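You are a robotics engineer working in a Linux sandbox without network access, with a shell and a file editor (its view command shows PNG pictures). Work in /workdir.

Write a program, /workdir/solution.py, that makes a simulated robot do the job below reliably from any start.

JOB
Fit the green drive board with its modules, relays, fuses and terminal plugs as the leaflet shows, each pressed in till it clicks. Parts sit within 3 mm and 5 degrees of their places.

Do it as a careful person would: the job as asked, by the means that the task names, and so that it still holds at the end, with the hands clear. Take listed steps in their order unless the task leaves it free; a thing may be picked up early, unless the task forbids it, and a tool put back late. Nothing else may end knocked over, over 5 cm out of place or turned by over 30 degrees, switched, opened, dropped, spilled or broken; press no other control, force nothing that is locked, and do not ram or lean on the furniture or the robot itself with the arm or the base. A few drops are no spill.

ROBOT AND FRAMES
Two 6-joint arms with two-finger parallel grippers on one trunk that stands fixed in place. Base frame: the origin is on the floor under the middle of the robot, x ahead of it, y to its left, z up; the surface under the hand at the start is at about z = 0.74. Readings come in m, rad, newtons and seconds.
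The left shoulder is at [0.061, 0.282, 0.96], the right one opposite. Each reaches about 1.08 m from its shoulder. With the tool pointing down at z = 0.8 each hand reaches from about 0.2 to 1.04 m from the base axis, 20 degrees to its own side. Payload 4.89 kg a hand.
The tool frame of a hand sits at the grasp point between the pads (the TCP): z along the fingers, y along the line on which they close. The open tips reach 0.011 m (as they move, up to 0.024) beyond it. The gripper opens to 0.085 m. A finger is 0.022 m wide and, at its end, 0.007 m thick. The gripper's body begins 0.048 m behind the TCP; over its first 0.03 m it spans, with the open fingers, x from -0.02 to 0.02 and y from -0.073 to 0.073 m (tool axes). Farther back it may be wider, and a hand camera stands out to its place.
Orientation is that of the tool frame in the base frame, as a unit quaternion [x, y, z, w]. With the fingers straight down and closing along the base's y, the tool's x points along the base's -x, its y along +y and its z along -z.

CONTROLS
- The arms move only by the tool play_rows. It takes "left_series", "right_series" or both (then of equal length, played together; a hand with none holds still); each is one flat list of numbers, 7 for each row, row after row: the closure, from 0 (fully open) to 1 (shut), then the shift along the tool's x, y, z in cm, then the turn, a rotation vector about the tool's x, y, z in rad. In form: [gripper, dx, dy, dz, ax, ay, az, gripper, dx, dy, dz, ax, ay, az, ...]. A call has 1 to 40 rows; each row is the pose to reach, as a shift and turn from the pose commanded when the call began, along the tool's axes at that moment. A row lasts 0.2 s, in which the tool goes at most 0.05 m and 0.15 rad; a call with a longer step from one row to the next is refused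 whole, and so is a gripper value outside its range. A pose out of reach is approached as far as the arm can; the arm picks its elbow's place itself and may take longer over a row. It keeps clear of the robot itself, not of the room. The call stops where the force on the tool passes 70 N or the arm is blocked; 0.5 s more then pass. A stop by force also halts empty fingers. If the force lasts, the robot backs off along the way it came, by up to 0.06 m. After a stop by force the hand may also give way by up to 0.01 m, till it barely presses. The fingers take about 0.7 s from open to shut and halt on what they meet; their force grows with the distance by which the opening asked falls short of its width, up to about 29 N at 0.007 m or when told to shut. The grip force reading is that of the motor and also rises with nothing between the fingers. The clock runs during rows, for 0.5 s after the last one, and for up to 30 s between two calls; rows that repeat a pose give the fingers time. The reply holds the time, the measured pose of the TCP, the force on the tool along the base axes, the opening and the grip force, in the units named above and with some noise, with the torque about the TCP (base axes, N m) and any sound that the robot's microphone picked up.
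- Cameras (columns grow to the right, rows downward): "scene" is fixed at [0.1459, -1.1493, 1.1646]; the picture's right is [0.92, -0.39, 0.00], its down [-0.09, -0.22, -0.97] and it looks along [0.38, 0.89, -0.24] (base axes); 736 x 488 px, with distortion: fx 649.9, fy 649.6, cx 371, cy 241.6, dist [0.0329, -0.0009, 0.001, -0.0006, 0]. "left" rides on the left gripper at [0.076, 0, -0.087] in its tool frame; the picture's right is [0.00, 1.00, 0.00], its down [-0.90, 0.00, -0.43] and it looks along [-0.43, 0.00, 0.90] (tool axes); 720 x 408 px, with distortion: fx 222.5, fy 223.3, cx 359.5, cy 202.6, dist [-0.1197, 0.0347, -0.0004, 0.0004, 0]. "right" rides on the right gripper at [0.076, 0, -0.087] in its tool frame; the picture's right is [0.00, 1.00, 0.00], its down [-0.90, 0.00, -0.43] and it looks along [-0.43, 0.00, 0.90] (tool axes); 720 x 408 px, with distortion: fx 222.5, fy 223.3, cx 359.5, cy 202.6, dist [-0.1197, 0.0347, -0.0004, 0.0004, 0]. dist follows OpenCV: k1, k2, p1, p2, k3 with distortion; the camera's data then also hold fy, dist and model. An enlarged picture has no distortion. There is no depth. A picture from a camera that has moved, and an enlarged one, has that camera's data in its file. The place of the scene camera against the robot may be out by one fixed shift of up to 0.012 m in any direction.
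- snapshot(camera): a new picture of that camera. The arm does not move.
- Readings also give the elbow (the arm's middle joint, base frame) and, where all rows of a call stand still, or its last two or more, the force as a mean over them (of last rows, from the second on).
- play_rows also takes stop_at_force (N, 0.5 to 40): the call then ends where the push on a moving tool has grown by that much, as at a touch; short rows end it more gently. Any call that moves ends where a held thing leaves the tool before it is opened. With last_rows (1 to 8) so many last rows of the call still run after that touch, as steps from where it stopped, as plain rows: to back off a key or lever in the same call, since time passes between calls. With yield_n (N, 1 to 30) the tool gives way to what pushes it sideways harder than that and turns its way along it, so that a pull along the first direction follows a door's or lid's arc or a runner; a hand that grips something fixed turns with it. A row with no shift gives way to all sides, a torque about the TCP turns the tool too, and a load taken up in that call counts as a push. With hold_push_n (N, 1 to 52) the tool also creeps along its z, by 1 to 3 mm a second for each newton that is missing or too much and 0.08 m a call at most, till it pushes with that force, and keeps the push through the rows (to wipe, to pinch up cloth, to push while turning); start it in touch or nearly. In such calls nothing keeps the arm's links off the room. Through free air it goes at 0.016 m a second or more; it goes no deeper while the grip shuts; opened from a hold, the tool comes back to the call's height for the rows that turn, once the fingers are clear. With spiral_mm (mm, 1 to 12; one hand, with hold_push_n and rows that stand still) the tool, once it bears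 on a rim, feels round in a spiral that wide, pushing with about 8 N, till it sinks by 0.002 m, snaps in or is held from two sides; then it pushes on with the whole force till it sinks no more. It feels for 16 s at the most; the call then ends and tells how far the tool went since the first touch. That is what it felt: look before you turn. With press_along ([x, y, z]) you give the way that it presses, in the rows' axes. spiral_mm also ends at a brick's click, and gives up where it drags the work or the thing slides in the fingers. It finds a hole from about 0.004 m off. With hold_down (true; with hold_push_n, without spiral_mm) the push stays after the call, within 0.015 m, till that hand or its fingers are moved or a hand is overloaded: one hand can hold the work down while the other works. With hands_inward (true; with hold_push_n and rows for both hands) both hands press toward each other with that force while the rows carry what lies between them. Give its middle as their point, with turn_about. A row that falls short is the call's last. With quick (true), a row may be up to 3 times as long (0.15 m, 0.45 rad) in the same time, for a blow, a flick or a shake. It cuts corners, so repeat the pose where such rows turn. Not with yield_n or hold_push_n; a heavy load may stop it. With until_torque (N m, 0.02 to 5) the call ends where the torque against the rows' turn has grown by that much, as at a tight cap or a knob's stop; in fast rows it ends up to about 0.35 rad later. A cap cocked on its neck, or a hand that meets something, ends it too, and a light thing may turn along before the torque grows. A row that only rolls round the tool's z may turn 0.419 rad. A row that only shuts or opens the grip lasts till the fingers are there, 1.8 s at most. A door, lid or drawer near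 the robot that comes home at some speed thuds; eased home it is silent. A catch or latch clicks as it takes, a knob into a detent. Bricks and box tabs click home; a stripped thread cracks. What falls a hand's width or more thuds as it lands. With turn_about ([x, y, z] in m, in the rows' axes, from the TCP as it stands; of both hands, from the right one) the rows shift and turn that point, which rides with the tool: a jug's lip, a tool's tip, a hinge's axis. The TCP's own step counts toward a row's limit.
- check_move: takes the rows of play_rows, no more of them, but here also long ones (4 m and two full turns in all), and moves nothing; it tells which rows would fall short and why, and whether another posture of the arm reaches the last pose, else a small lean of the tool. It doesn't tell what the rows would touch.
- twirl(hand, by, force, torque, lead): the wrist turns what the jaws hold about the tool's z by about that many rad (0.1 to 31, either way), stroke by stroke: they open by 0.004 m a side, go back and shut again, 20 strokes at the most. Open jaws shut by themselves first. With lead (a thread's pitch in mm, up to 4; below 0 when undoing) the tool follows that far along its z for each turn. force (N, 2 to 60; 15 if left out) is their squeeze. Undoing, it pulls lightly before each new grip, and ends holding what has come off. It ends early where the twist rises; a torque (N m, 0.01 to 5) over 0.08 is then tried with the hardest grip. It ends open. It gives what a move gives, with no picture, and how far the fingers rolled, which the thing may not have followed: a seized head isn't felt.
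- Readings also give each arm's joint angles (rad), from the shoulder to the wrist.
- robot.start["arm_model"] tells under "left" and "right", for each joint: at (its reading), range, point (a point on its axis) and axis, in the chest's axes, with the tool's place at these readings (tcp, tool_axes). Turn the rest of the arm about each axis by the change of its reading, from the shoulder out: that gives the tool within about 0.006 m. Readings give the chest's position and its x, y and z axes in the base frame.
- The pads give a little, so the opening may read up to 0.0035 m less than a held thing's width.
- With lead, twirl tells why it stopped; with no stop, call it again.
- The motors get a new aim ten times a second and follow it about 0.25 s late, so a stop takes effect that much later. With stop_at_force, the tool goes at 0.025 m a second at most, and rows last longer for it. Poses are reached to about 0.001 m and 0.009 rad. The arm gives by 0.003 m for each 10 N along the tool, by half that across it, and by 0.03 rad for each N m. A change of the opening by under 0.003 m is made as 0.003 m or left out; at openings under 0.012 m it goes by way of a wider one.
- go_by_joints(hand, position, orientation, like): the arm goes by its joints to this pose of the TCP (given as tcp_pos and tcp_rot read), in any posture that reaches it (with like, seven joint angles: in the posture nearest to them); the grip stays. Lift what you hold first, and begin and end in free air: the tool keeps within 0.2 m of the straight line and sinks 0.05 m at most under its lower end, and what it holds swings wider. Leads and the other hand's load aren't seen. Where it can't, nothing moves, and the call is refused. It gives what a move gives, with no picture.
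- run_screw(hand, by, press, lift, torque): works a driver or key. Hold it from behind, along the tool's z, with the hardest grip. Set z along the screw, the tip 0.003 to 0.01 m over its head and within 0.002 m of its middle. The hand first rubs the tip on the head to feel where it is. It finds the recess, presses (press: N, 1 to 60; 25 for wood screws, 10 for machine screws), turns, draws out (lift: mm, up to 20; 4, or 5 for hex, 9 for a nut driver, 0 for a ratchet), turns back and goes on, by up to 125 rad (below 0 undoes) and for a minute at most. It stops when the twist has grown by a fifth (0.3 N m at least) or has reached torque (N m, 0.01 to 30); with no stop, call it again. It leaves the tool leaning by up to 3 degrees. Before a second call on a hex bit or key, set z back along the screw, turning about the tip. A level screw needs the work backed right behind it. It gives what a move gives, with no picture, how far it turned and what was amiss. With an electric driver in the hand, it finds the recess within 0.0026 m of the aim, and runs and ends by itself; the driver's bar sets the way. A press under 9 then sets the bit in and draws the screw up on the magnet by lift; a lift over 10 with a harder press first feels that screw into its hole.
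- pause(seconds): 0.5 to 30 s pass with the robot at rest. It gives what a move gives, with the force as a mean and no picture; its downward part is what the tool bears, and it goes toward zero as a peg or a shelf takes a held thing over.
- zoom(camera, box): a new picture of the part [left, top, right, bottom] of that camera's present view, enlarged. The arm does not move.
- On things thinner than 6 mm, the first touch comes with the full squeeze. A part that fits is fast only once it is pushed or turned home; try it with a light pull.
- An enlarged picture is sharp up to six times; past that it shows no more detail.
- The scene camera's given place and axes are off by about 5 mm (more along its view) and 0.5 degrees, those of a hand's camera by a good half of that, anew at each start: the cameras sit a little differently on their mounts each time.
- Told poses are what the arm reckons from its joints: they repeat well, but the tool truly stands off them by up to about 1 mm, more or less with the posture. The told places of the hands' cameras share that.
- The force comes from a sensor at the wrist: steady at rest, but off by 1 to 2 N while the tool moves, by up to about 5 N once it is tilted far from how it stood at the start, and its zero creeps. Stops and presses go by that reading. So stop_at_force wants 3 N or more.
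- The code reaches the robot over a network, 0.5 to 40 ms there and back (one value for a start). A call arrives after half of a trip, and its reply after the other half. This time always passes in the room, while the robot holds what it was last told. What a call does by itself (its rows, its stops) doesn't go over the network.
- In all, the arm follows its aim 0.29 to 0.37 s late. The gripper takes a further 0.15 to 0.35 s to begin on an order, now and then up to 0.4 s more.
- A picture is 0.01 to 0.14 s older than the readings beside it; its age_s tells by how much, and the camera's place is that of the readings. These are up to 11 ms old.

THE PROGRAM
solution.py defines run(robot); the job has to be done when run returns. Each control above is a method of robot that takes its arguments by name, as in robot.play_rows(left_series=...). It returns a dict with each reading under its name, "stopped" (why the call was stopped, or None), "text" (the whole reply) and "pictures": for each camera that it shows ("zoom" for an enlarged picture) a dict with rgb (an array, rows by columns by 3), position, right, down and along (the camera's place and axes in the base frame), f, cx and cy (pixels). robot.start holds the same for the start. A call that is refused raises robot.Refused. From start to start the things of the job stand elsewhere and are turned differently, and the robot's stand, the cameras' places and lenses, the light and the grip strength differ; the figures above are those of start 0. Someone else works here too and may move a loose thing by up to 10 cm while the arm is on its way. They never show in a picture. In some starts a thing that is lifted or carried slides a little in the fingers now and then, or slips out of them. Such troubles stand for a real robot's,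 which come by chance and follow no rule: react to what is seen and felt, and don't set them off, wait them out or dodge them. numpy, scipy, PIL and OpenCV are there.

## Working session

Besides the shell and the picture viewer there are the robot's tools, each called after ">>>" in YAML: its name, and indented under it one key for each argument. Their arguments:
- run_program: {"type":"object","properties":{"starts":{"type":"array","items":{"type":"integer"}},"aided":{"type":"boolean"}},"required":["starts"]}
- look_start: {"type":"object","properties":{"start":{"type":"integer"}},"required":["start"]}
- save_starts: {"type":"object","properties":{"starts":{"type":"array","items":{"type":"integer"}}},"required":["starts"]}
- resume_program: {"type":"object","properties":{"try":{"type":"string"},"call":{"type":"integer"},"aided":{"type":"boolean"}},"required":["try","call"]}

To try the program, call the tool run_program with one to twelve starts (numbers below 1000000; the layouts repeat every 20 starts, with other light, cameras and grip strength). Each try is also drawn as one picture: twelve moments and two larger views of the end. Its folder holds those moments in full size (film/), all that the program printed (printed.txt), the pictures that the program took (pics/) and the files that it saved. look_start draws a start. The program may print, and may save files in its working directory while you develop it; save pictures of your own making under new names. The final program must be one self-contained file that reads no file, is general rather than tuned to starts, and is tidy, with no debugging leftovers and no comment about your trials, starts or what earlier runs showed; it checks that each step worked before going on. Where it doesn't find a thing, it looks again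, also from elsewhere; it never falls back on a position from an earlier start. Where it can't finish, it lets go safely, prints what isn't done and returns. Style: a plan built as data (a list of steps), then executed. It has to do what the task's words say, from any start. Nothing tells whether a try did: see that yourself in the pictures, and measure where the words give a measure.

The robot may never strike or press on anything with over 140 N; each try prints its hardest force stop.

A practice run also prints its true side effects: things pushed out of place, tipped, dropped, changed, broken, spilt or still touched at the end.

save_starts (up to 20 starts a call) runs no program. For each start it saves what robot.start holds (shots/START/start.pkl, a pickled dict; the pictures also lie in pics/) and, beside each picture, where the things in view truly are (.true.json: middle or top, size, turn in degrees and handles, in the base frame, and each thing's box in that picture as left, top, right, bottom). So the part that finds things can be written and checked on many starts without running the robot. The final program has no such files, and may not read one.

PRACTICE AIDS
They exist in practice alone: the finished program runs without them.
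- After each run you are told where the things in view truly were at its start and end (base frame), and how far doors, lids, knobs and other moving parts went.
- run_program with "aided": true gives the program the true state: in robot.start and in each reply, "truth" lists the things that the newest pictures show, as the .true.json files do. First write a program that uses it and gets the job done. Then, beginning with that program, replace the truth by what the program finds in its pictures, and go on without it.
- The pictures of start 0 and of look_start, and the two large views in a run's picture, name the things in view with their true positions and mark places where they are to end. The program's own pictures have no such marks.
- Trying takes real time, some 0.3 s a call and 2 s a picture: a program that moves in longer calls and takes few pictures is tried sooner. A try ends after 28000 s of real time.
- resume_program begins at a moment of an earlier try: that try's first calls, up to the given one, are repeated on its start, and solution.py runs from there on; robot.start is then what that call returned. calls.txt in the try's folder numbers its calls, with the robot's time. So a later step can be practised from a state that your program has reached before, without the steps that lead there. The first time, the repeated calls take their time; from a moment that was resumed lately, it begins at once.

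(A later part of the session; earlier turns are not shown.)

>>> run_program:
  starts: [1,2,3,4,5,6,9,10,13,14,16,18]
  aided: true

```text
start 1: the program ran to its end; ended at 90 s after 66 calls; force stops 0; side effects: none; picture: runs/006_start1/film.png
truly, at the start (base frame, m): drive board middle [0.733, 0.073, 0.754], turned -179.0 degrees; bridge module middle [0.49, 0.005, 0.753], turned -104.0 degrees; bridge module middle [0.683, -0.122, 0.753], turned -153.0 degrees; controller module middle [0.574, 0.149, 0.749], turned -100.0 degrees; converter module middle [0.52, 0.063, 0.75], turned -24.0 degrees; radio module middle [0.796, 0.367, 0.749], turned 157.0 degrees; grey relay middle [0.605, 0.279, 0.753], turned 68.0 degrees; grey relay middle [0.83, -0.05, 0.753], turned 137.0 degrees; yellow fuse middle [0.669, -0.19, 0.744], turned -20.0 degrees; pink fuse middle [0.584, -0.144, 0.744], turned 19.0 degrees; green terminal plug middle [0.758, 0.284, 0.747], turned -150.0 degrees; green terminal plug middle [0.702, -0.298, 0.747], turned 166.0 degrees; orange terminal plug middle [0.664, 0.239, 0.747], turned -46.0 degrees; green axle collar middle [0.595, 0.43, 0.749], turned -90.0 degrees; brass thumb nut middle [0.67, 0.475, 0.747], turned -90.0 degrees; brass thumb nut middle [0.665, 0.41, 0.747], turned -90.0 degrees
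truly, at the end (base frame, m): drive board middle [0.733, 0.073, 0.754], turned -179.0 degrees; bridge module middle [0.49, 0.005, 0.753], turned -104.0 degrees; bridge module middle [0.683, -0.122, 0.753], turned -153.0 degrees; controller module middle [0.574, 0.149, 0.749], turned -100.0 degrees; converter module middle [0.52, 0.063, 0.75], turned -24.0 degrees; radio module middle [0.796, 0.367, 0.749], turned 157.0 degrees; grey relay middle [0.605, 0.279, 0.753], turned 68.0 degrees; grey relay middle [0.83, -0.05, 0.753], turned 137.0 degrees; yellow fuse middle [0.669, -0.19, 0.744], turned -20.0 degrees; pink fuse middle [0.584, -0.144, 0.744], turned 19.0 degrees; green terminal plug middle [0.758, 0.284, 0.747], turned -150.0 degrees; green terminal plug middle [0.702, -0.298, 0.747], turned 166.0 degrees; orange terminal plug middle [0.664, 0.239, 0.747], turned -46.0 degrees; blue bearing bridge middle [0.595, 0.645, 0.755], turned -90.0 degrees; bridge rest middle [0.595, 0.645, 0.746], turned -90.0 degrees; yellow axle collar middle [0.6, 0.49, 0.744], turned -90.0 degrees
real 84.14213824272156

start 2: the program ran to its end; ended at 96 s after 66 calls; force stops 0; side effects: none; picture: runs/006_start2/film.png
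truly, at the start (base frame, m): drive board middle [0.625, 0.045, 0.754], turned -90.0 degrees; bridge module middle [0.405, 0.346, 0.753], turned 115.0 degrees; bridge module middle [0.354, -0.093, 0.753], turned 27.0 degrees; controller module middle [0.585, 0.298, 0.749], turned -29.0 degrees; converter module middle [0.761, -0.052, 0.75], turned 51.0 degrees; radio module middle [0.773, 0.384, 0.749], turned 39.0 degrees; grey relay middle [0.472, 0.118, 0.753], turned -65.0 degrees; grey relay middle [0.463, -0.028, 0.753], turned -116.0 degrees; yellow fuse middle [0.506, 0.042, 0.744], turned 31.0 degrees; pink fuse middle [0.566, -0.337, 0.744], turned 46.0 degrees; green terminal plug middle [0.782, 0.185, 0.747], turned 88.0 degrees; green terminal plug middle [0.524, -0.161, 0.747], turned -56.0 degrees; orange terminal plug middle [0.504, 0.24, 0.747], turned 84.0 degrees; fuse stand middle [0.71, -0.165, 0.747], turned -90.0 degrees; green axle collar middle [0.545, 0.43, 0.749], turned -90.0 degrees; brass thumb nut middle [0.615, 0.41, 0.747], turned -90.0 degrees
truly, at the end (base frame, m): drive board middle [0.625, 0.045, 0.754], turned -90.0 degrees; bridge module middle [0.405, 0.346, 0.753], turned 115.0 degrees; bridge module middle [0.354, -0.093, 0.753], turned 27.0 degrees; controller module middle [0.585, 0.298, 0.749], turned -29.0 degrees; converter module middle [0.761, -0.052, 0.75], turned 51.0 degrees; radio module middle [0.773, 0.384, 0.749], turned 39.0 degrees; grey relay middle [0.472, 0.118, 0.753], turned -65.0 degrees; grey relay middle [0.463, -0.028, 0.753], turned -116.0 degrees; yellow fuse middle [0.506, 0.042, 0.744], turned 31.0 degrees; pink fuse middle [0.566, -0.337, 0.744], turned 46.0 degrees; green terminal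 plug middle [0.782, 0.185, 0.747], turned 88.0 degrees; green terminal plug middle [0.524, -0.161, 0.747], turned -56.0 degrees; orange terminal plug middle [0.504, 0.24, 0.747], turned 84.0 degrees; blue bearing bridge middle [0.545, 0.645, 0.755], turned -90.0 degrees; bridge rest middle [0.545, 0.645, 0.746], turned -90.0 degrees; yellow axle collar middle [0.55, 0.49, 0.744], turned -90.0 degrees
real 91.2642936706543

start 3: the program ran to its end; ended at 94 s after 66 calls; force stops 0; side effects: none; picture: runs/006_start3/film.png
truly, at the start (base frame, m): drive board middle [0.574, -0.145, 0.754], turned 12.0 degrees; bridge module middle [0.763, 0.043, 0.753], turned 20.0 degrees; bridge module middle [0.619, -0.464, 0.753], turned -170.0 degrees; controller module middle [0.713, 0.146, 0.749], turned -40.0 degrees; converter module middle [0.607, -0.286, 0.75], turned 43.0 degrees; radio module middle [0.421, 0.086, 0.749], turned -28.0 degrees; grey relay middle [0.619, 0.055, 0.753], turned 83.0 degrees; grey relay middle [0.675, -0.279, 0.753], turned -169.0 degrees; yellow fuse middle [0.37, -0.25, 0.744], turned 164.0 degrees; pink fuse middle [0.756, -0.139, 0.744], turned 62.0 degrees; green terminal plug middle [0.58, -0.009, 0.747], turned -140.0 degrees; green terminal plug middle [0.775, -0.253, 0.747], turned -99.0 degrees; orange terminal plug middle [0.493, 0.026, 0.747], turned -136.0 degrees; black post sleeve middle [0.69, 0.275, 0.759], turned -90.0 degrees; brass thumb nut middle [0.62, 0.275, 0.747], turned -90.0 degrees; black post sleeve middle [0.7, 0.215, 0.759], turned -90.0 degrees
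truly, at the end (base frame, m): drive board middle [0.574, -0.145, 0.754], turned 12.0 degrees; bridge module middle [0.763, 0.043, 0.753], turned 20.0 degrees; bridge module middle [0.619, -0.464, 0.753], turned -170.0 degrees; controller module middle [0.713, 0.146, 0.749], turned -40.0 degrees; converter module middle [0.607, -0.286, 0.75], turned 43.0 degrees; radio module middle [0.421, 0.086, 0.749], turned -28.0 degrees; grey relay middle [0.619, 0.055, 0.753], turned 83.0 degrees; grey relay middle [0.675, -0.279, 0.753], turned -169.0 degrees; yellow fuse middle [0.37, -0.25, 0.744], turned 164.0 degrees; pink fuse middle [0.756, -0.139, 0.744], turned 62.0 degrees; green terminal plug middle [0.58, -0.009, 0.747], turned -140.0 degrees; green terminal plug middle [0.775, -0.253, 0.747], turned -99.0 degrees; orange terminal plug middle [0.493, 0.026, 0.747], turned -136.0 degrees; blue bearing bridge middle [0.545, 0.445, 0.755], turned -90.0 degrees; black banana plug middle [0.578, -0.715, 0.747], turned -90.0 degrees; bridge rest middle [0.545, 0.445, 0.746], turned -90.0 degrees
real 98.48678302764893

start 4: the program ran to its end; ended at 94 s after 66 calls; force stops 0; side effects: none; picture: runs/006_start4/film.png
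truly, at the start (base frame, m): drive board middle [0.62, -0.139, 0.754], turned -87.0 degrees; bridge module middle [0.476, 0.053, 0.753], turned -99.0 degrees; bridge module middle [0.615, -0.526, 0.753], turned 38.0 degrees; controller module middle [0.807, 0.142, 0.749], turned 20.0 degrees; converter module middle [0.535, -0.47, 0.75], turned -57.0 degrees; radio module middle [0.393, -0.001, 0.749], turned 86.0 degrees; grey relay middle [0.704, 0.068, 0.753], turned 63.0 degrees; grey relay middle [0.63, -0.433, 0.753], turned -129.0 degrees; yellow fuse middle [0.621, -0.335, 0.744], turned 127.0 degrees; pink fuse middle [0.361, -0.15, 0.744], turned 50.0 degrees; green terminal plug middle [0.742, -0.269, 0.747], turned 73.0 degrees; green terminal plug middle [0.768, -0.342, 0.747], turned 87.0 degrees; orange terminal plug middle [0.636, 0.098, 0.747], turned 25.0 degrees; black post sleeve middle [0.69, 0.275, 0.759], turned -90.0 degrees; brass thumb nut middle [0.62, 0.275, 0.747], turned -90.0 degrees; gearbox frame middle [0.655, 0.445, 0.796], turned -90.0 degrees
truly, at the end (base frame, m): drive board middle [0.62, -0.139, 0.754], turned -87.0 degrees; bridge module middle [0.476, 0.053, 0.753], turned -99.0 degrees; bridge module middle [0.615, -0.526, 0.753], turned 38.0 degrees; controller module middle [0.807, 0.142, 0.749], turned 20.0 degrees; converter module middle [0.535, -0.47, 0.75], turned -57.0 degrees; radio module middle [0.393, -0.001, 0.749], turned 86.0 degrees; grey relay middle [0.704, 0.068, 0.753], turned 63.0 degrees; grey relay middle [0.63, -0.433, 0.753], turned -129.0 degrees; yellow fuse middle [0.621, -0.335, 0.744], turned 127.0 degrees; pink fuse middle [0.361, -0.15, 0.744], turned 50.0 degrees; green terminal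 plug middle [0.742, -0.269, 0.747], turned 73.0 degrees; green terminal plug middle [0.768, -0.342, 0.747], turned 87.0 degrees; orange terminal plug middle [0.636, 0.098, 0.747], turned 25.0 degrees; blue bearing bridge middle [0.545, 0.445, 0.755], turned -90.0 degrees; black banana plug middle [0.578, -0.715, 0.747], turned -90.0 degrees; bridge rest middle [0.545, 0.445, 0.746], turned -90.0 degrees
real 99.95545053482056

start 5: the program ran to its end; ended at 96 s after 66 calls; force stops 0; side effects: none; picture: runs/006_start5/film.png
truly, at the start (base frame, m): drive board middle [0.539, 0.048, 0.754], turned -118.0 degrees; bridge module middle [0.728, 0.346, 0.753], turned 22.0 degrees; bridge module middle [0.598, -0.218, 0.753], turned 37.0 degrees; controller module middle [0.605, 0.324, 0.749], turned 146.0 degrees; converter module middle [0.772, -0.144, 0.75], turned -145.0 degrees; radio module middle [0.74, 0.142, 0.749], turned -116.0 degrees; grey relay middle [0.761, -0.059, 0.753], turned -104.0 degrees; grey relay middle [0.733, -0.271, 0.753], turned 133.0 degrees; yellow fuse middle [0.549, -0.138, 0.744], turned -111.0 degrees; pink fuse middle [0.524, -0.268, 0.744], turned -179.0 degrees; green terminal plug middle [0.398, 0.281, 0.747], turned 38.0 degrees; green terminal plug middle [0.652, -0.124, 0.747], turned 164.0 degrees; orange terminal plug middle [0.687, 0.245, 0.747], turned -137.0 degrees; black post sleeve middle [0.7, 0.415, 0.759], turned -90.0 degrees; brass thumb nut middle [0.615, 0.41, 0.747], turned -90.0 degrees; black post sleeve middle [0.69, 0.475, 0.759], turned -90.0 degrees
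truly, at the end (base frame, m): drive board middle [0.539, 0.048, 0.754], turned -118.0 degrees; bridge module middle [0.728, 0.346, 0.753], turned 22.0 degrees; bridge module middle [0.598, -0.218, 0.753], turned 37.0 degrees; controller module middle [0.605, 0.324, 0.749], turned 146.0 degrees; converter module middle [0.772, -0.144, 0.75], turned -145.0 degrees; radio module middle [0.74, 0.142, 0.749], turned -116.0 degrees; grey relay middle [0.761, -0.059, 0.753], turned -104.0 degrees; grey relay middle [0.733, -0.271, 0.753], turned 133.0 degrees; yellow fuse middle [0.549, -0.138, 0.744], turned -111.0 degrees; pink fuse middle [0.524, -0.268, 0.744], turned -179.0 degrees; green terminal plug middle [0.398, 0.281, 0.747], turned 38.0 degrees; green terminal plug middle [0.652, -0.124, 0.747], turned 164.0 degrees; orange terminal plug middle [0.687, 0.245, 0.747], turned -137.0 degrees; blue bearing bridge middle [0.545, 0.645, 0.755], turned -90.0 degrees; bridge rest middle [0.545, 0.645, 0.746], turned -90.0 degrees; yellow axle collar middle [0.55, 0.49, 0.744], turned -90.0 degrees
real 84.2589955329895

start 6: the program ran to its end; ended at 93 s after 66 calls; force stops 0; side effects: none; picture: runs/006_start6/film.png
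truly, at the start (base frame, m): drive board middle [0.571, 0.022, 0.754], turned -87.0 degrees; bridge module middle [0.714, 0.085, 0.753], turned -64.0 degrees; bridge module middle [0.597, -0.289, 0.753], turned -48.0 degrees; controller module middle [0.422, 0.294, 0.749], turned -32.0 degrees; converter module middle [0.382, 0.05, 0.75], turned -110.0 degrees; radio module middle [0.334, 0.114, 0.749], turned -111.0 degrees; grey relay middle [0.508, 0.224, 0.753], turned 42.0 degrees; grey relay middle [0.305, -0.125, 0.753], turned 138.0 degrees; yellow fuse middle [0.744, -0.163, 0.744], turned 6.0 degrees; pink fuse middle [0.59, -0.145, 0.744], turned 48.0 degrees; green terminal plug middle [0.651, 0.221, 0.747], turned -132.0 degrees; green terminal plug middle [0.807, -0.188, 0.747], turned -10.0 degrees; orange terminal plug middle [0.602, 0.255, 0.747], turned 69.0 degrees; black post sleeve middle [0.65, 0.415, 0.759], turned -90.0 degrees; brass thumb nut middle [0.565, 0.41, 0.747], turned -90.0 degrees; black post sleeve middle [0.64, 0.475, 0.759], turned -90.0 degrees
truly, at the end (base frame, m): drive board middle [0.571, 0.022, 0.754], turned -87.0 degrees; bridge module middle [0.714, 0.085, 0.753], turned -64.0 degrees; bridge module middle [0.597, -0.289, 0.753], turned -48.0 degrees; controller module middle [0.422, 0.294, 0.749], turned -32.0 degrees; converter module middle [0.382, 0.05, 0.75], turned -110.0 degrees; radio module middle [0.334, 0.114, 0.749], turned -111.0 degrees; grey relay middle [0.508, 0.224, 0.753], turned 42.0 degrees; grey relay middle [0.305, -0.125, 0.753], turned 138.0 degrees; yellow fuse middle [0.744, -0.163, 0.744], turned 6.0 degrees; pink fuse middle [0.59, -0.145, 0.744], turned 48.0 degrees; green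 terminal plug middle [0.651, 0.221, 0.747], turned -132.0 degrees; green terminal plug middle [0.807, -0.188, 0.747], turned -10.0 degrees; orange terminal plug middle [0.602, 0.255, 0.747], turned 69.0 degrees; blue bearing bridge middle [0.495, 0.645, 0.755], turned -90.0 degrees; bridge rest middle [0.495, 0.645, 0.746], turned -90.0 degrees; black banana plug middle [0.528, -0.516, 0.747], turned -90.0 degrees
real 92.81398415565491

start 9: the program ran to its end; ended at 92 s after 66 calls; force stops 0; side effects: none; picture: runs/006_start9/film.png
truly, at the start (base frame, m): drive board middle [0.614, -0.083, 0.754], turned -90.0 degrees; bridge module middle [0.603, 0.145, 0.753], turned -144.0 degrees; bridge module middle [0.419, -0.141, 0.753], turned -87.0 degrees; controller module middle [0.487, -0.105, 0.749], turned -44.0 degrees; converter module middle [0.758, -0.171, 0.75], turned 55.0 degrees; radio module middle [0.612, 0.082, 0.749], turned 7.0 degrees; grey relay middle [0.688, 0.219, 0.753], turned 2.0 degrees; grey relay middle [0.886, -0.245, 0.753], turned -64.0 degrees; yellow fuse middle [0.706, 0.078, 0.744], turned -67.0 degrees; pink fuse middle [0.554, -0.241, 0.744], turned -160.0 degrees; green terminal plug middle [0.676, 0.17, 0.747], turned 91.0 degrees; green terminal plug middle [0.833, -0.288, 0.747], turned 135.0 degrees; orange terminal plug middle [0.474, 0.251, 0.747], turned -116.0 degrees; brass thumb nut middle [0.615, 0.31, 0.747], turned -90.0 degrees; green axle collar middle [0.545, 0.33, 0.749], turned -90.0 degrees; black post sleeve middle [0.7, 0.315, 0.759], turned -90.0 degrees
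truly, at the end (base frame, m): drive board middle [0.614, -0.083, 0.754], turned -90.0 degrees; bridge module middle [0.603, 0.145, 0.753], turned -144.0 degrees; bridge module middle [0.419, -0.141, 0.753], turned -87.0 degrees; controller module middle [0.487, -0.105, 0.749], turned -44.0 degrees; converter module middle [0.758, -0.171, 0.75], turned 55.0 degrees; radio module middle [0.612, 0.082, 0.749], turned 7.0 degrees; grey relay middle [0.688, 0.219, 0.753], turned 2.0 degrees; grey relay middle [0.886, -0.245, 0.753], turned -64.0 degrees; yellow fuse middle [0.706, 0.078, 0.744], turned -67.0 degrees; pink fuse middle [0.554, -0.241, 0.744], turned -160.0 degrees; green terminal plug middle [0.676, 0.17, 0.747], turned 91.0 degrees; green terminal plug middle [0.833, -0.288, 0.747], turned 135.0 degrees; orange terminal plug middle [0.474, 0.251, 0.747], turned -116.0 degrees; blue bearing bridge middle [0.545, 0.545, 0.755], turned -90.0 degrees; bridge rest middle [0.545, 0.545, 0.746], turned -90.0 degrees; black banana plug middle [0.578, -0.616, 0.747], turned -90.0 degrees
real 92.34505438804626

start 10: the program ran to its end; ended at 93 s after 66 calls; force stops 0; side effects: none; picture: runs/006_start10/film.png
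truly, at the start (base frame, m): drive board middle [0.57, 0.109, 0.754], turned -77.0 degrees; bridge module middle [0.397, 0.154, 0.753], turned 142.0 degrees; bridge module middle [0.743, -0.188, 0.753], turned -71.0 degrees; controller module middle [0.486, 0.354, 0.749], turned -84.0 degrees; converter module middle [0.433, -0.089, 0.75], turned -107.0 degrees; radio module middle [0.639, 0.306, 0.749], turned -41.0 degrees; grey relay middle [0.626, 0.376, 0.753], turned -100.0 degrees; grey relay middle [0.52, -0.188, 0.753], turned -101.0 degrees; yellow fuse middle [0.334, 0.075, 0.744], turned -127.0 degrees; pink fuse middle [0.402, 0.021, 0.744], turned -158.0 degrees; green terminal plug middle [0.752, -0.085, 0.747], turned -5.0 degrees; green terminal plug middle [0.475, -0.186, 0.747], turned -170.0 degrees; orange terminal plug middle [0.739, 0.124, 0.747], turned 50.0 degrees; black post sleeve middle [0.65, 0.465, 0.759], turned -90.0 degrees; black post sleeve middle [0.64, 0.525, 0.759], turned -90.0 degrees; brass thumb nut middle [0.565, 0.46, 0.747], turned -90.0 degrees
truly, at the end (base frame, m): drive board middle [0.57, 0.109, 0.754], turned -77.0 degrees; bridge module middle [0.397, 0.154, 0.753], turned 142.0 degrees; bridge module middle [0.743, -0.188, 0.753], turned -71.0 degrees; controller module middle [0.486, 0.354, 0.749], turned -84.0 degrees; converter module middle [0.433, -0.089, 0.75], turned -107.0 degrees; radio module middle [0.639, 0.306, 0.749], turned -41.0 degrees; grey relay middle [0.626, 0.376, 0.753], turned -100.0 degrees; grey relay middle [0.52, -0.188, 0.753], turned -101.0 degrees; yellow fuse middle [0.334, 0.075, 0.744], turned -127.0 degrees; pink fuse middle [0.402, 0.021, 0.744], turned -158.0 degrees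; green terminal plug middle [0.752, -0.085, 0.747], turned -5.0 degrees; green terminal plug middle [0.475, -0.186, 0.747], turned -170.0 degrees; orange terminal plug middle [0.739, 0.124, 0.747], turned 50.0 degrees; blue bearing bridge middle [0.495, 0.695, 0.755], turned -90.0 degrees; yellow axle collar middle [0.5, 0.54, 0.744], turned -90.0 degrees; bridge rest middle [0.495, 0.695, 0.746], turned -90.0 degrees
real 96.48363614082336

start 13: the program ran to its end; ended at 92 s after 66 calls; force stops 0; side effects: none; picture: runs/006_start13/film.png
truly, at the start (base frame, m): drive board middle [0.755, -0.024, 0.754], turned -90.0 degrees; bridge module middle [0.746, 0.273, 0.753], turned 170.0 degrees; bridge module middle [0.894, -0.078, 0.753], turned 3.0 degrees; controller module middle [0.754, 0.167, 0.749], turned 48.0 degrees; converter module middle [0.632, -0.182, 0.75], turned -125.0 degrees; radio module middle [0.668, 0.156, 0.749], turned -97.0 degrees; grey relay middle [0.891, -0.014, 0.753], turned 75.0 degrees; grey relay middle [0.99, -0.281, 0.753], turned -65.0 degrees; yellow fuse middle [0.824, -0.31, 0.744], turned -13.0 degrees; pink fuse middle [0.718, -0.335, 0.744], turned -173.0 degrees; green terminal plug middle [0.815, 0.148, 0.747], turned -162.0 degrees; green terminal plug middle [0.912, -0.17, 0.747], turned 133.0 degrees; orange terminal plug middle [0.591, 0.322, 0.747], turned -47.0 degrees; green axle collar middle [0.695, 0.38, 0.749], turned -90.0 degrees; yellow axle collar middle [0.7, 0.44, 0.744], turned -90.0 degrees; brass thumb nut middle [0.765, 0.36, 0.747], turned -90.0 degrees
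truly, at the end (base frame, m): drive board middle [0.755, -0.024, 0.754], turned -90.0 degrees; bridge module middle [0.746, 0.273, 0.753], turned 170.0 degrees; bridge module middle [0.894, -0.078, 0.753], turned 3.0 degrees; controller module middle [0.754, 0.167, 0.749], turned 48.0 degrees; converter module middle [0.632, -0.182, 0.75], turned -125.0 degrees; radio module middle [0.668, 0.156, 0.749], turned -97.0 degrees; grey relay middle [0.891, -0.014, 0.753], turned 75.0 degrees; grey relay middle [0.99, -0.281, 0.753], turned -65.0 degrees; yellow fuse middle [0.824, -0.31, 0.744], turned -13.0 degrees; pink fuse middle [0.718, -0.335, 0.744], turned -173.0 degrees; green terminal plug middle [0.815, 0.148, 0.747], turned -162.0 degrees; green terminal plug middle [0.912, -0.17, 0.747], turned 133.0 degrees; orange terminal plug middle [0.591, 0.322, 0.747], turned -47.0 degrees; blue bearing bridge middle [0.695, 0.595, 0.755], turned -90.0 degrees; bridge rest middle [0.695, 0.595, 0.746], turned -90.0 degrees
real 83.36639928817749

start 14: the program ran to its end; ended at 95 s after 66 calls; force stops 0; side effects: none; picture: runs/006_start14/film.png
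truly, at the start (base frame, m): drive board middle [0.625, -0.055, 0.754], turned -90.0 degrees; bridge module middle [0.756, -0.039, 0.753], turned 30.0 degrees; bridge module middle [0.433, -0.139, 0.753], turned -38.0 degrees; controller module middle [0.414, -0.022, 0.749], turned 52.0 degrees; converter module middle [0.566, -0.288, 0.75], turned -148.0 degrees; radio module middle [0.481, -0.009, 0.749], turned -17.0 degrees; grey relay middle [0.558, 0.191, 0.753], turned -46.0 degrees; grey relay middle [0.768, -0.316, 0.753], turned -18.0 degrees; yellow fuse middle [0.442, -0.265, 0.744], turned 79.0 degrees; pink fuse middle [0.609, -0.211, 0.744], turned 35.0 degrees; green terminal plug middle [0.666, 0.094, 0.747], turned 91.0 degrees; green terminal plug middle [0.472, 0.073, 0.747], turned 154.0 degrees; orange terminal plug middle [0.425, 0.077, 0.747], turned 119.0 degrees; fuse stand middle [0.71, -0.265, 0.747], turned -90.0 degrees; green axle collar middle [0.545, 0.33, 0.749], turned -90.0 degrees; brass thumb nut middle [0.615, 0.31, 0.747], turned -90.0 degrees
truly, at the end (base frame, m): drive board middle [0.625, -0.055, 0.754], turned -90.0 degrees; bridge module middle [0.756, -0.039, 0.753], turned 30.0 degrees; bridge module middle [0.433, -0.139, 0.753], turned -38.0 degrees; controller module middle [0.414, -0.022, 0.749], turned 52.0 degrees; converter module middle [0.566, -0.288, 0.75], turned -148.0 degrees; radio module middle [0.481, -0.009, 0.749], turned -17.0 degrees; grey relay middle [0.558, 0.191, 0.753], turned -46.0 degrees; grey relay middle [0.768, -0.316, 0.753], turned -18.0 degrees; yellow fuse middle [0.442, -0.265, 0.744], turned 79.0 degrees; pink fuse middle [0.609, -0.211, 0.744], turned 35.0 degrees; green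 terminal plug middle [0.666, 0.094, 0.747], turned 91.0 degrees; green terminal plug middle [0.472, 0.073, 0.747], turned 154.0 degrees; orange terminal plug middle [0.425, 0.077, 0.747], turned 119.0 degrees; blue bearing bridge middle [0.545, 0.545, 0.755], turned -90.0 degrees; bridge rest middle [0.545, 0.545, 0.746], turned -90.0 degrees; black banana plug middle [0.578, -0.616, 0.747], turned -90.0 degrees
real 83.35358572006226

start 16: the program ran to its end; ended at 93 s after 67 calls; force stops 0; side effects: none; picture: runs/006_start16/film.png
truly, at the start (base frame, m): drive board middle [0.64, -0.04, 0.754], turned -178.0 degrees; bridge module middle [0.587, -0.265, 0.753], turned -46.0 degrees; bridge module middle [0.448, -0.051, 0.753], turned 69.0 degrees; controller module middle [0.556, 0.123, 0.749], turned 85.0 degrees; converter module middle [0.465, 0.098, 0.75], turned 164.0 degrees; radio module middle [0.763, 0.289, 0.749], turned 4.0 degrees; grey relay middle [0.478, 0.243, 0.753], turned -142.0 degrees; grey relay middle [0.583, -0.197, 0.753], turned -16.0 degrees; yellow fuse middle [0.672, -0.185, 0.744], turned 179.0 degrees; pink fuse middle [0.391, -0.261, 0.744], turned -61.0 degrees; green terminal plug middle [0.535, 0.263, 0.747], turned 178.0 degrees; green terminal plug middle [0.781, -0.288, 0.747], turned -173.0 degrees; orange terminal plug middle [0.724, 0.128, 0.747], turned 87.0 degrees; black post sleeve middle [0.69, 0.375, 0.759], turned -90.0 degrees; black post sleeve middle [0.7, 0.315, 0.759], turned -90.0 degrees; brass thumb nut middle [0.62, 0.375, 0.747], turned -90.0 degrees
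truly, at the end (base frame, m): drive board middle [0.64, -0.04, 0.754], turned -178.0 degrees; bridge module middle [0.587, -0.265, 0.753], turned -46.0 degrees; bridge module middle [0.448, -0.051, 0.753], turned 69.0 degrees; controller module middle [0.556, 0.123, 0.749], turned 85.0 degrees; converter module middle [0.465, 0.098, 0.75], turned 164.0 degrees; radio module middle [0.763, 0.289, 0.749], turned 4.0 degrees; grey relay middle [0.478, 0.243, 0.753], turned -142.0 degrees; grey relay middle [0.583, -0.197, 0.753], turned -16.0 degrees; yellow fuse middle [0.672, -0.185, 0.744], turned 179.0 degrees; pink fuse middle [0.391, -0.261, 0.744], turned -61.0 degrees; green terminal plug middle [0.535, 0.263, 0.747], turned 178.0 degrees; green terminal plug middle [0.781, -0.288, 0.747], turned -173.0 degrees; orange terminal plug middle [0.724, 0.128, 0.747], turned 87.0 degrees; blue bearing bridge middle [0.545, 0.545, 0.755], turned -90.0 degrees; bridge rest middle [0.545, 0.545, 0.746], turned -90.0 degrees; black banana plug middle [0.578, -0.616, 0.747], turned -90.0 degrees
real 99.60885190963745

start 18: the program ran to its end; ended at 92 s after 66 calls; force stops 0; side effects: none; picture: runs/006_start18/film.png
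truly, at the start (base frame, m): drive board middle [0.434, -0.073, 0.754], turned -178.0 degrees; bridge module middle [0.761, 0.099, 0.753], turned 60.0 degrees; bridge module middle [0.593, -0.148, 0.753], turned -151.0 degrees; controller module middle [0.637, 0.147, 0.749], turned 117.0 degrees; converter module middle [0.678, 0.045, 0.75], turned 147.0 degrees; radio module middle [0.512, 0.178, 0.749], turned -8.0 degrees; grey relay middle [0.592, 0.235, 0.753], turned 152.0 degrees; grey relay middle [0.684, -0.076, 0.753], turned -147.0 degrees; yellow fuse middle [0.784, -0.005, 0.744], turned -155.0 degrees; pink fuse middle [0.785, -0.072, 0.744], turned 116.0 degrees; green terminal plug middle [0.608, -0.074, 0.747], turned 40.0 degrees; green terminal plug middle [0.576, -0.397, 0.747], turned -106.0 degrees; orange terminal plug middle [0.599, 0.065, 0.747], turned -93.0 degrees; green axle collar middle [0.545, 0.33, 0.749], turned -90.0 degrees; brass thumb nut middle [0.615, 0.31, 0.747], turned -90.0 degrees; yellow axle collar middle [0.55, 0.39, 0.744], turned -90.0 degrees
truly, at the end (base frame, m): drive board middle [0.434, -0.073, 0.754], turned -178.0 degrees; bridge module middle [0.761, 0.099, 0.753], turned 60.0 degrees; bridge module middle [0.593, -0.148, 0.753], turned -151.0 degrees; controller module middle [0.637, 0.147, 0.749], turned 117.0 degrees; converter module middle [0.678, 0.045, 0.75], turned 147.0 degrees; radio module middle [0.512, 0.178, 0.749], turned -8.0 degrees; grey relay middle [0.592, 0.235, 0.753], turned 152.0 degrees; grey relay middle [0.684, -0.076, 0.753], turned -147.0 degrees; yellow fuse middle [0.784, -0.005, 0.744], turned -155.0 degrees; pink fuse middle [0.785, -0.072, 0.744], turned 116.0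 degrees; green terminal plug middle [0.608, -0.074, 0.747], turned 40.0 degrees; green terminal plug middle [0.576, -0.397, 0.747], turned -106.0 degrees; orange terminal plug middle [0.599, 0.065, 0.747], turned -93.0 degrees; blue bearing bridge middle [0.545, 0.545, 0.755], turned -90.0 degrees; bridge rest middle [0.545, 0.545, 0.746], turned -90.0 degrees; black banana plug middle [0.578, -0.616, 0.747], turned -90.0 degrees
real 92.9363579750061
```

```bash
cd /workdir; ls; ls dev runs; wc -l dev/*.py solution.py; cat dev/kin.py; cat dev/base.py
```

```text
dev
pics
runs
shots
solution.py
start0
dev:
__pycache__
base.py
board.pkl
bundle.py
fing.py
fit_board.py
fit_parts.py
kin.py
mont.py
perview.py
pv2.py
rect.py
rough.py
sift_cal.py
vis.py

runs:
002_start0
003_start0
004_start0
005_start8
006_start1
006_start10
006_start13
006_start14
006_start16
006_start18
006_start2
006_start3
006_start4
006_start5
006_start6
006_start9
   48 dev/base.py
   46 dev/bundle.py
   19 dev/fing.py
   29 dev/fit_board.py
   63 dev/fit_parts.py
   28 dev/kin.py
   17 dev/mont.py
   14 dev/perview.py
    7 dev/pv2.py
   20 dev/rect.py
   11 dev/rough.py
   30 dev/sift_cal.py
   90 dev/vis.py
   35 solution.py
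  457 total
import numpy as np
from scipy.spatial.transform import Rotation as Rot
def unit(v):
    v=np.asarray(v,float); return v/np.linalg.norm(v)
def turn(v): return Rot.from_rotvec(v).as_matrix()
def Rx(a): return turn([a,0,0])
def Ry(a): return turn([0,a,0])
def Rz(a): return turn([0,0,a])
DOWN=np.diag([-1.0,1.0,-1.0])
UPPER,FORE,SIDE,WRIST,TOOL=0.425,0.392,0.1335,0.100,0.242
LIM=np.array([[-2.9,2.9],[-1.6,1.9],[0.25,2.75],[-1.1,4.7],[0.2,2.9],[-2.98,2.98]])
def ik(sign,p,R):
    M=np.diag([1.0,sign,1.0]); p=M@p-[0.06,0.42,0.96]; R=M@R@M
    z=R[:,2]; w=p-TOOL*z; r=np.hypot(w[0],w[1])
    if r<=SIDE: return None
    az=np.arctan2(w[1],w[0])+np.arcsin(SIDE/r)
    A=Rz(-az); w=A@w; R=A@R; z=R[:,2]
    pitch=np.arctan2(-z[0],-z[2])
    a=np.array([np.cos(pitch),0,-np.sin(pitch)])
    v=w-WRIST*a; c=(v[0]**2+v[2]**2-UPPER**2-FORE**2)/(2*UPPER*FORE)
    if abs(c)>1: return None
    q3=np.arccos(c); q2=np.arctan2(v[0],v[2])-np.arctan2(FORE*np.sin(q3),UPPER+FORE*c)
    roll=np.arcsin(z[1]); B=(Ry(pitch)@Rx(roll)).T@R@DOWN
    return np.array([-az,q2,q3,q2+q3-pitch,np.pi/2+roll,np.arctan2(B[1,0],B[0,0])])
def fkR(sign,q):
    M=np.diag([1.0,sign,1.0])
    return M@Rz(-q[0])@Ry(q[1]+q[2]-q[3])@Rx(q[4]-np.pi/2)@Rz(q[5])@DOWN@M
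def ok(q): return q is not None and bool(np.all((q>LIM[:,0])&(q<LIM[:,1])))
import numpy as np, cv2, pickle, os, sys, time
from kin import *
def TR(yaw,tilt=0): return Rz(yaw)@DOWN@Ry(tilt)
def angle(A,B): return np.linalg.norm(Rot.from_matrix(A.T@B).as_rotvec())
class Arm:
    def __init__(s,robot,side,st):
        s.r=robot; s.side=side; s.sign=1 if side=='left' else -1; s.st=st; s.g=0.0; s.p,s.R=s.meas()
    def meas(s):
        l=s.st['last']; return np.array(l[s.side+'_tcp_pos'],float),Rot.from_quat(l[s.side+'_tcp_rot']).as_matrix()
    def can(s,p,R): return ok(ik(s.sign,np.array(p),R))
    def move(s,p=None,R=None,g=None,step=0.04,turn=0.13,hold=0,**kw):
        p=s.p if p is None else np.array(p,float); R=s.R if R is None else R
        g=s.g if g is None else g
        q0=ik(s.sign,s.p,s.R); q1=ik(s.sign,p,R); assert ok(q1),q1
        rot=sum(angle(fkR(s.sign,q0+(q1-q0)*i/8),fkR(s.sign,q0+(q1-q0)*(i+1)/8)) for i in range(8))
        n=max(1,int(np.ceil(max(np.linalg.norm(p-s.p)/step,rot/turn))))
        path=[(s.p+(p-s.p)*i/n,fkR(s.sign,q0+(q1-q0)*i/n)) for i in list(range(1,n+1))+[n]*hold]
        s.g=g
        while path:
            part,path=path[:22],path[22:]
            rows=[]
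            for q,R in part: rows+=[g]+list(s.R.T@(q-s.p)*100)+list(Rot.from_matrix(s.R.T@R).as_rotvec())
            o=s.r.play_rows(**{s.side+'_series':[float(x) for x in rows]},**kw)
            s.st['last']=o; s.p,s.R=part[-1]
            mp,mR=s.meas()
            if o['stopped']: print('stopped',o['stopped']); s.p,s.R=mp,mR; return o
            if np.linalg.norm(mp-s.p)>0.003 or angle(mR,s.R)>0.02:
                print('off',(mp-s.p).round(4),angle(mR,s.R),o['text'][:200]); s.p,s.R=mp,mR
        return o
    def campose(s):
        p,R=s.meas(); return p+R@CAM_P,R@CAM_R
    def zoom(s,X,size,name=None):
        c,C=s.campose(); v=C.T@(np.array(X)-c); f=s.r.start['pictures'][s.side]
        uv=cv2.projectPoints(v[None],np.zeros(3),np.zeros(3),np.array([[f['f'],0,f['cx']],[0,f['fy'],f['cy']],[0,0,1]]),f['dist'])[0].ravel()
        h=max(34,f['f']*size/v[2]/2); w=h*720/408
        box=[int(max(0,uv[0]-w)),int(max(0,uv[1]-h)),int(min(720,uv[0]+w)),int(min(408,uv[1]+h))]
        return s.keep(s.r.zoom(camera=s.side,box=box),'zoom',name)
    def snap(s,name=None): return s.keep(s.r.snapshot(camera=s.side),s.side,name)
    def keep(s,o,key,name):
        pic=o['pictures'][key]; pic['truth']=o.get('truth')
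        pic['side']=s.side; pic['width']=s.st['last'][s.side+'_gripper_width']; pic['tcp']=s.meas()
        pic['other']={k:v for k,v in s.st['last'].items() if k not in('pictures','text','arm_model')}
        if name: savepic(name,pic)
        return pic
CAM_P=np.array([0.076,0,-0.087]); CAM_R=np.c_[[0,1,0],unit([-0.9024,0,-0.431]),unit([-0.431,0,0.9024])]
def savepic(name,pic):
    cv2.imwrite(name+'.png',pic['rgb'][:,:,::-1])
    pickle.dump(pic,open(name+'.pkl','wb'))
```

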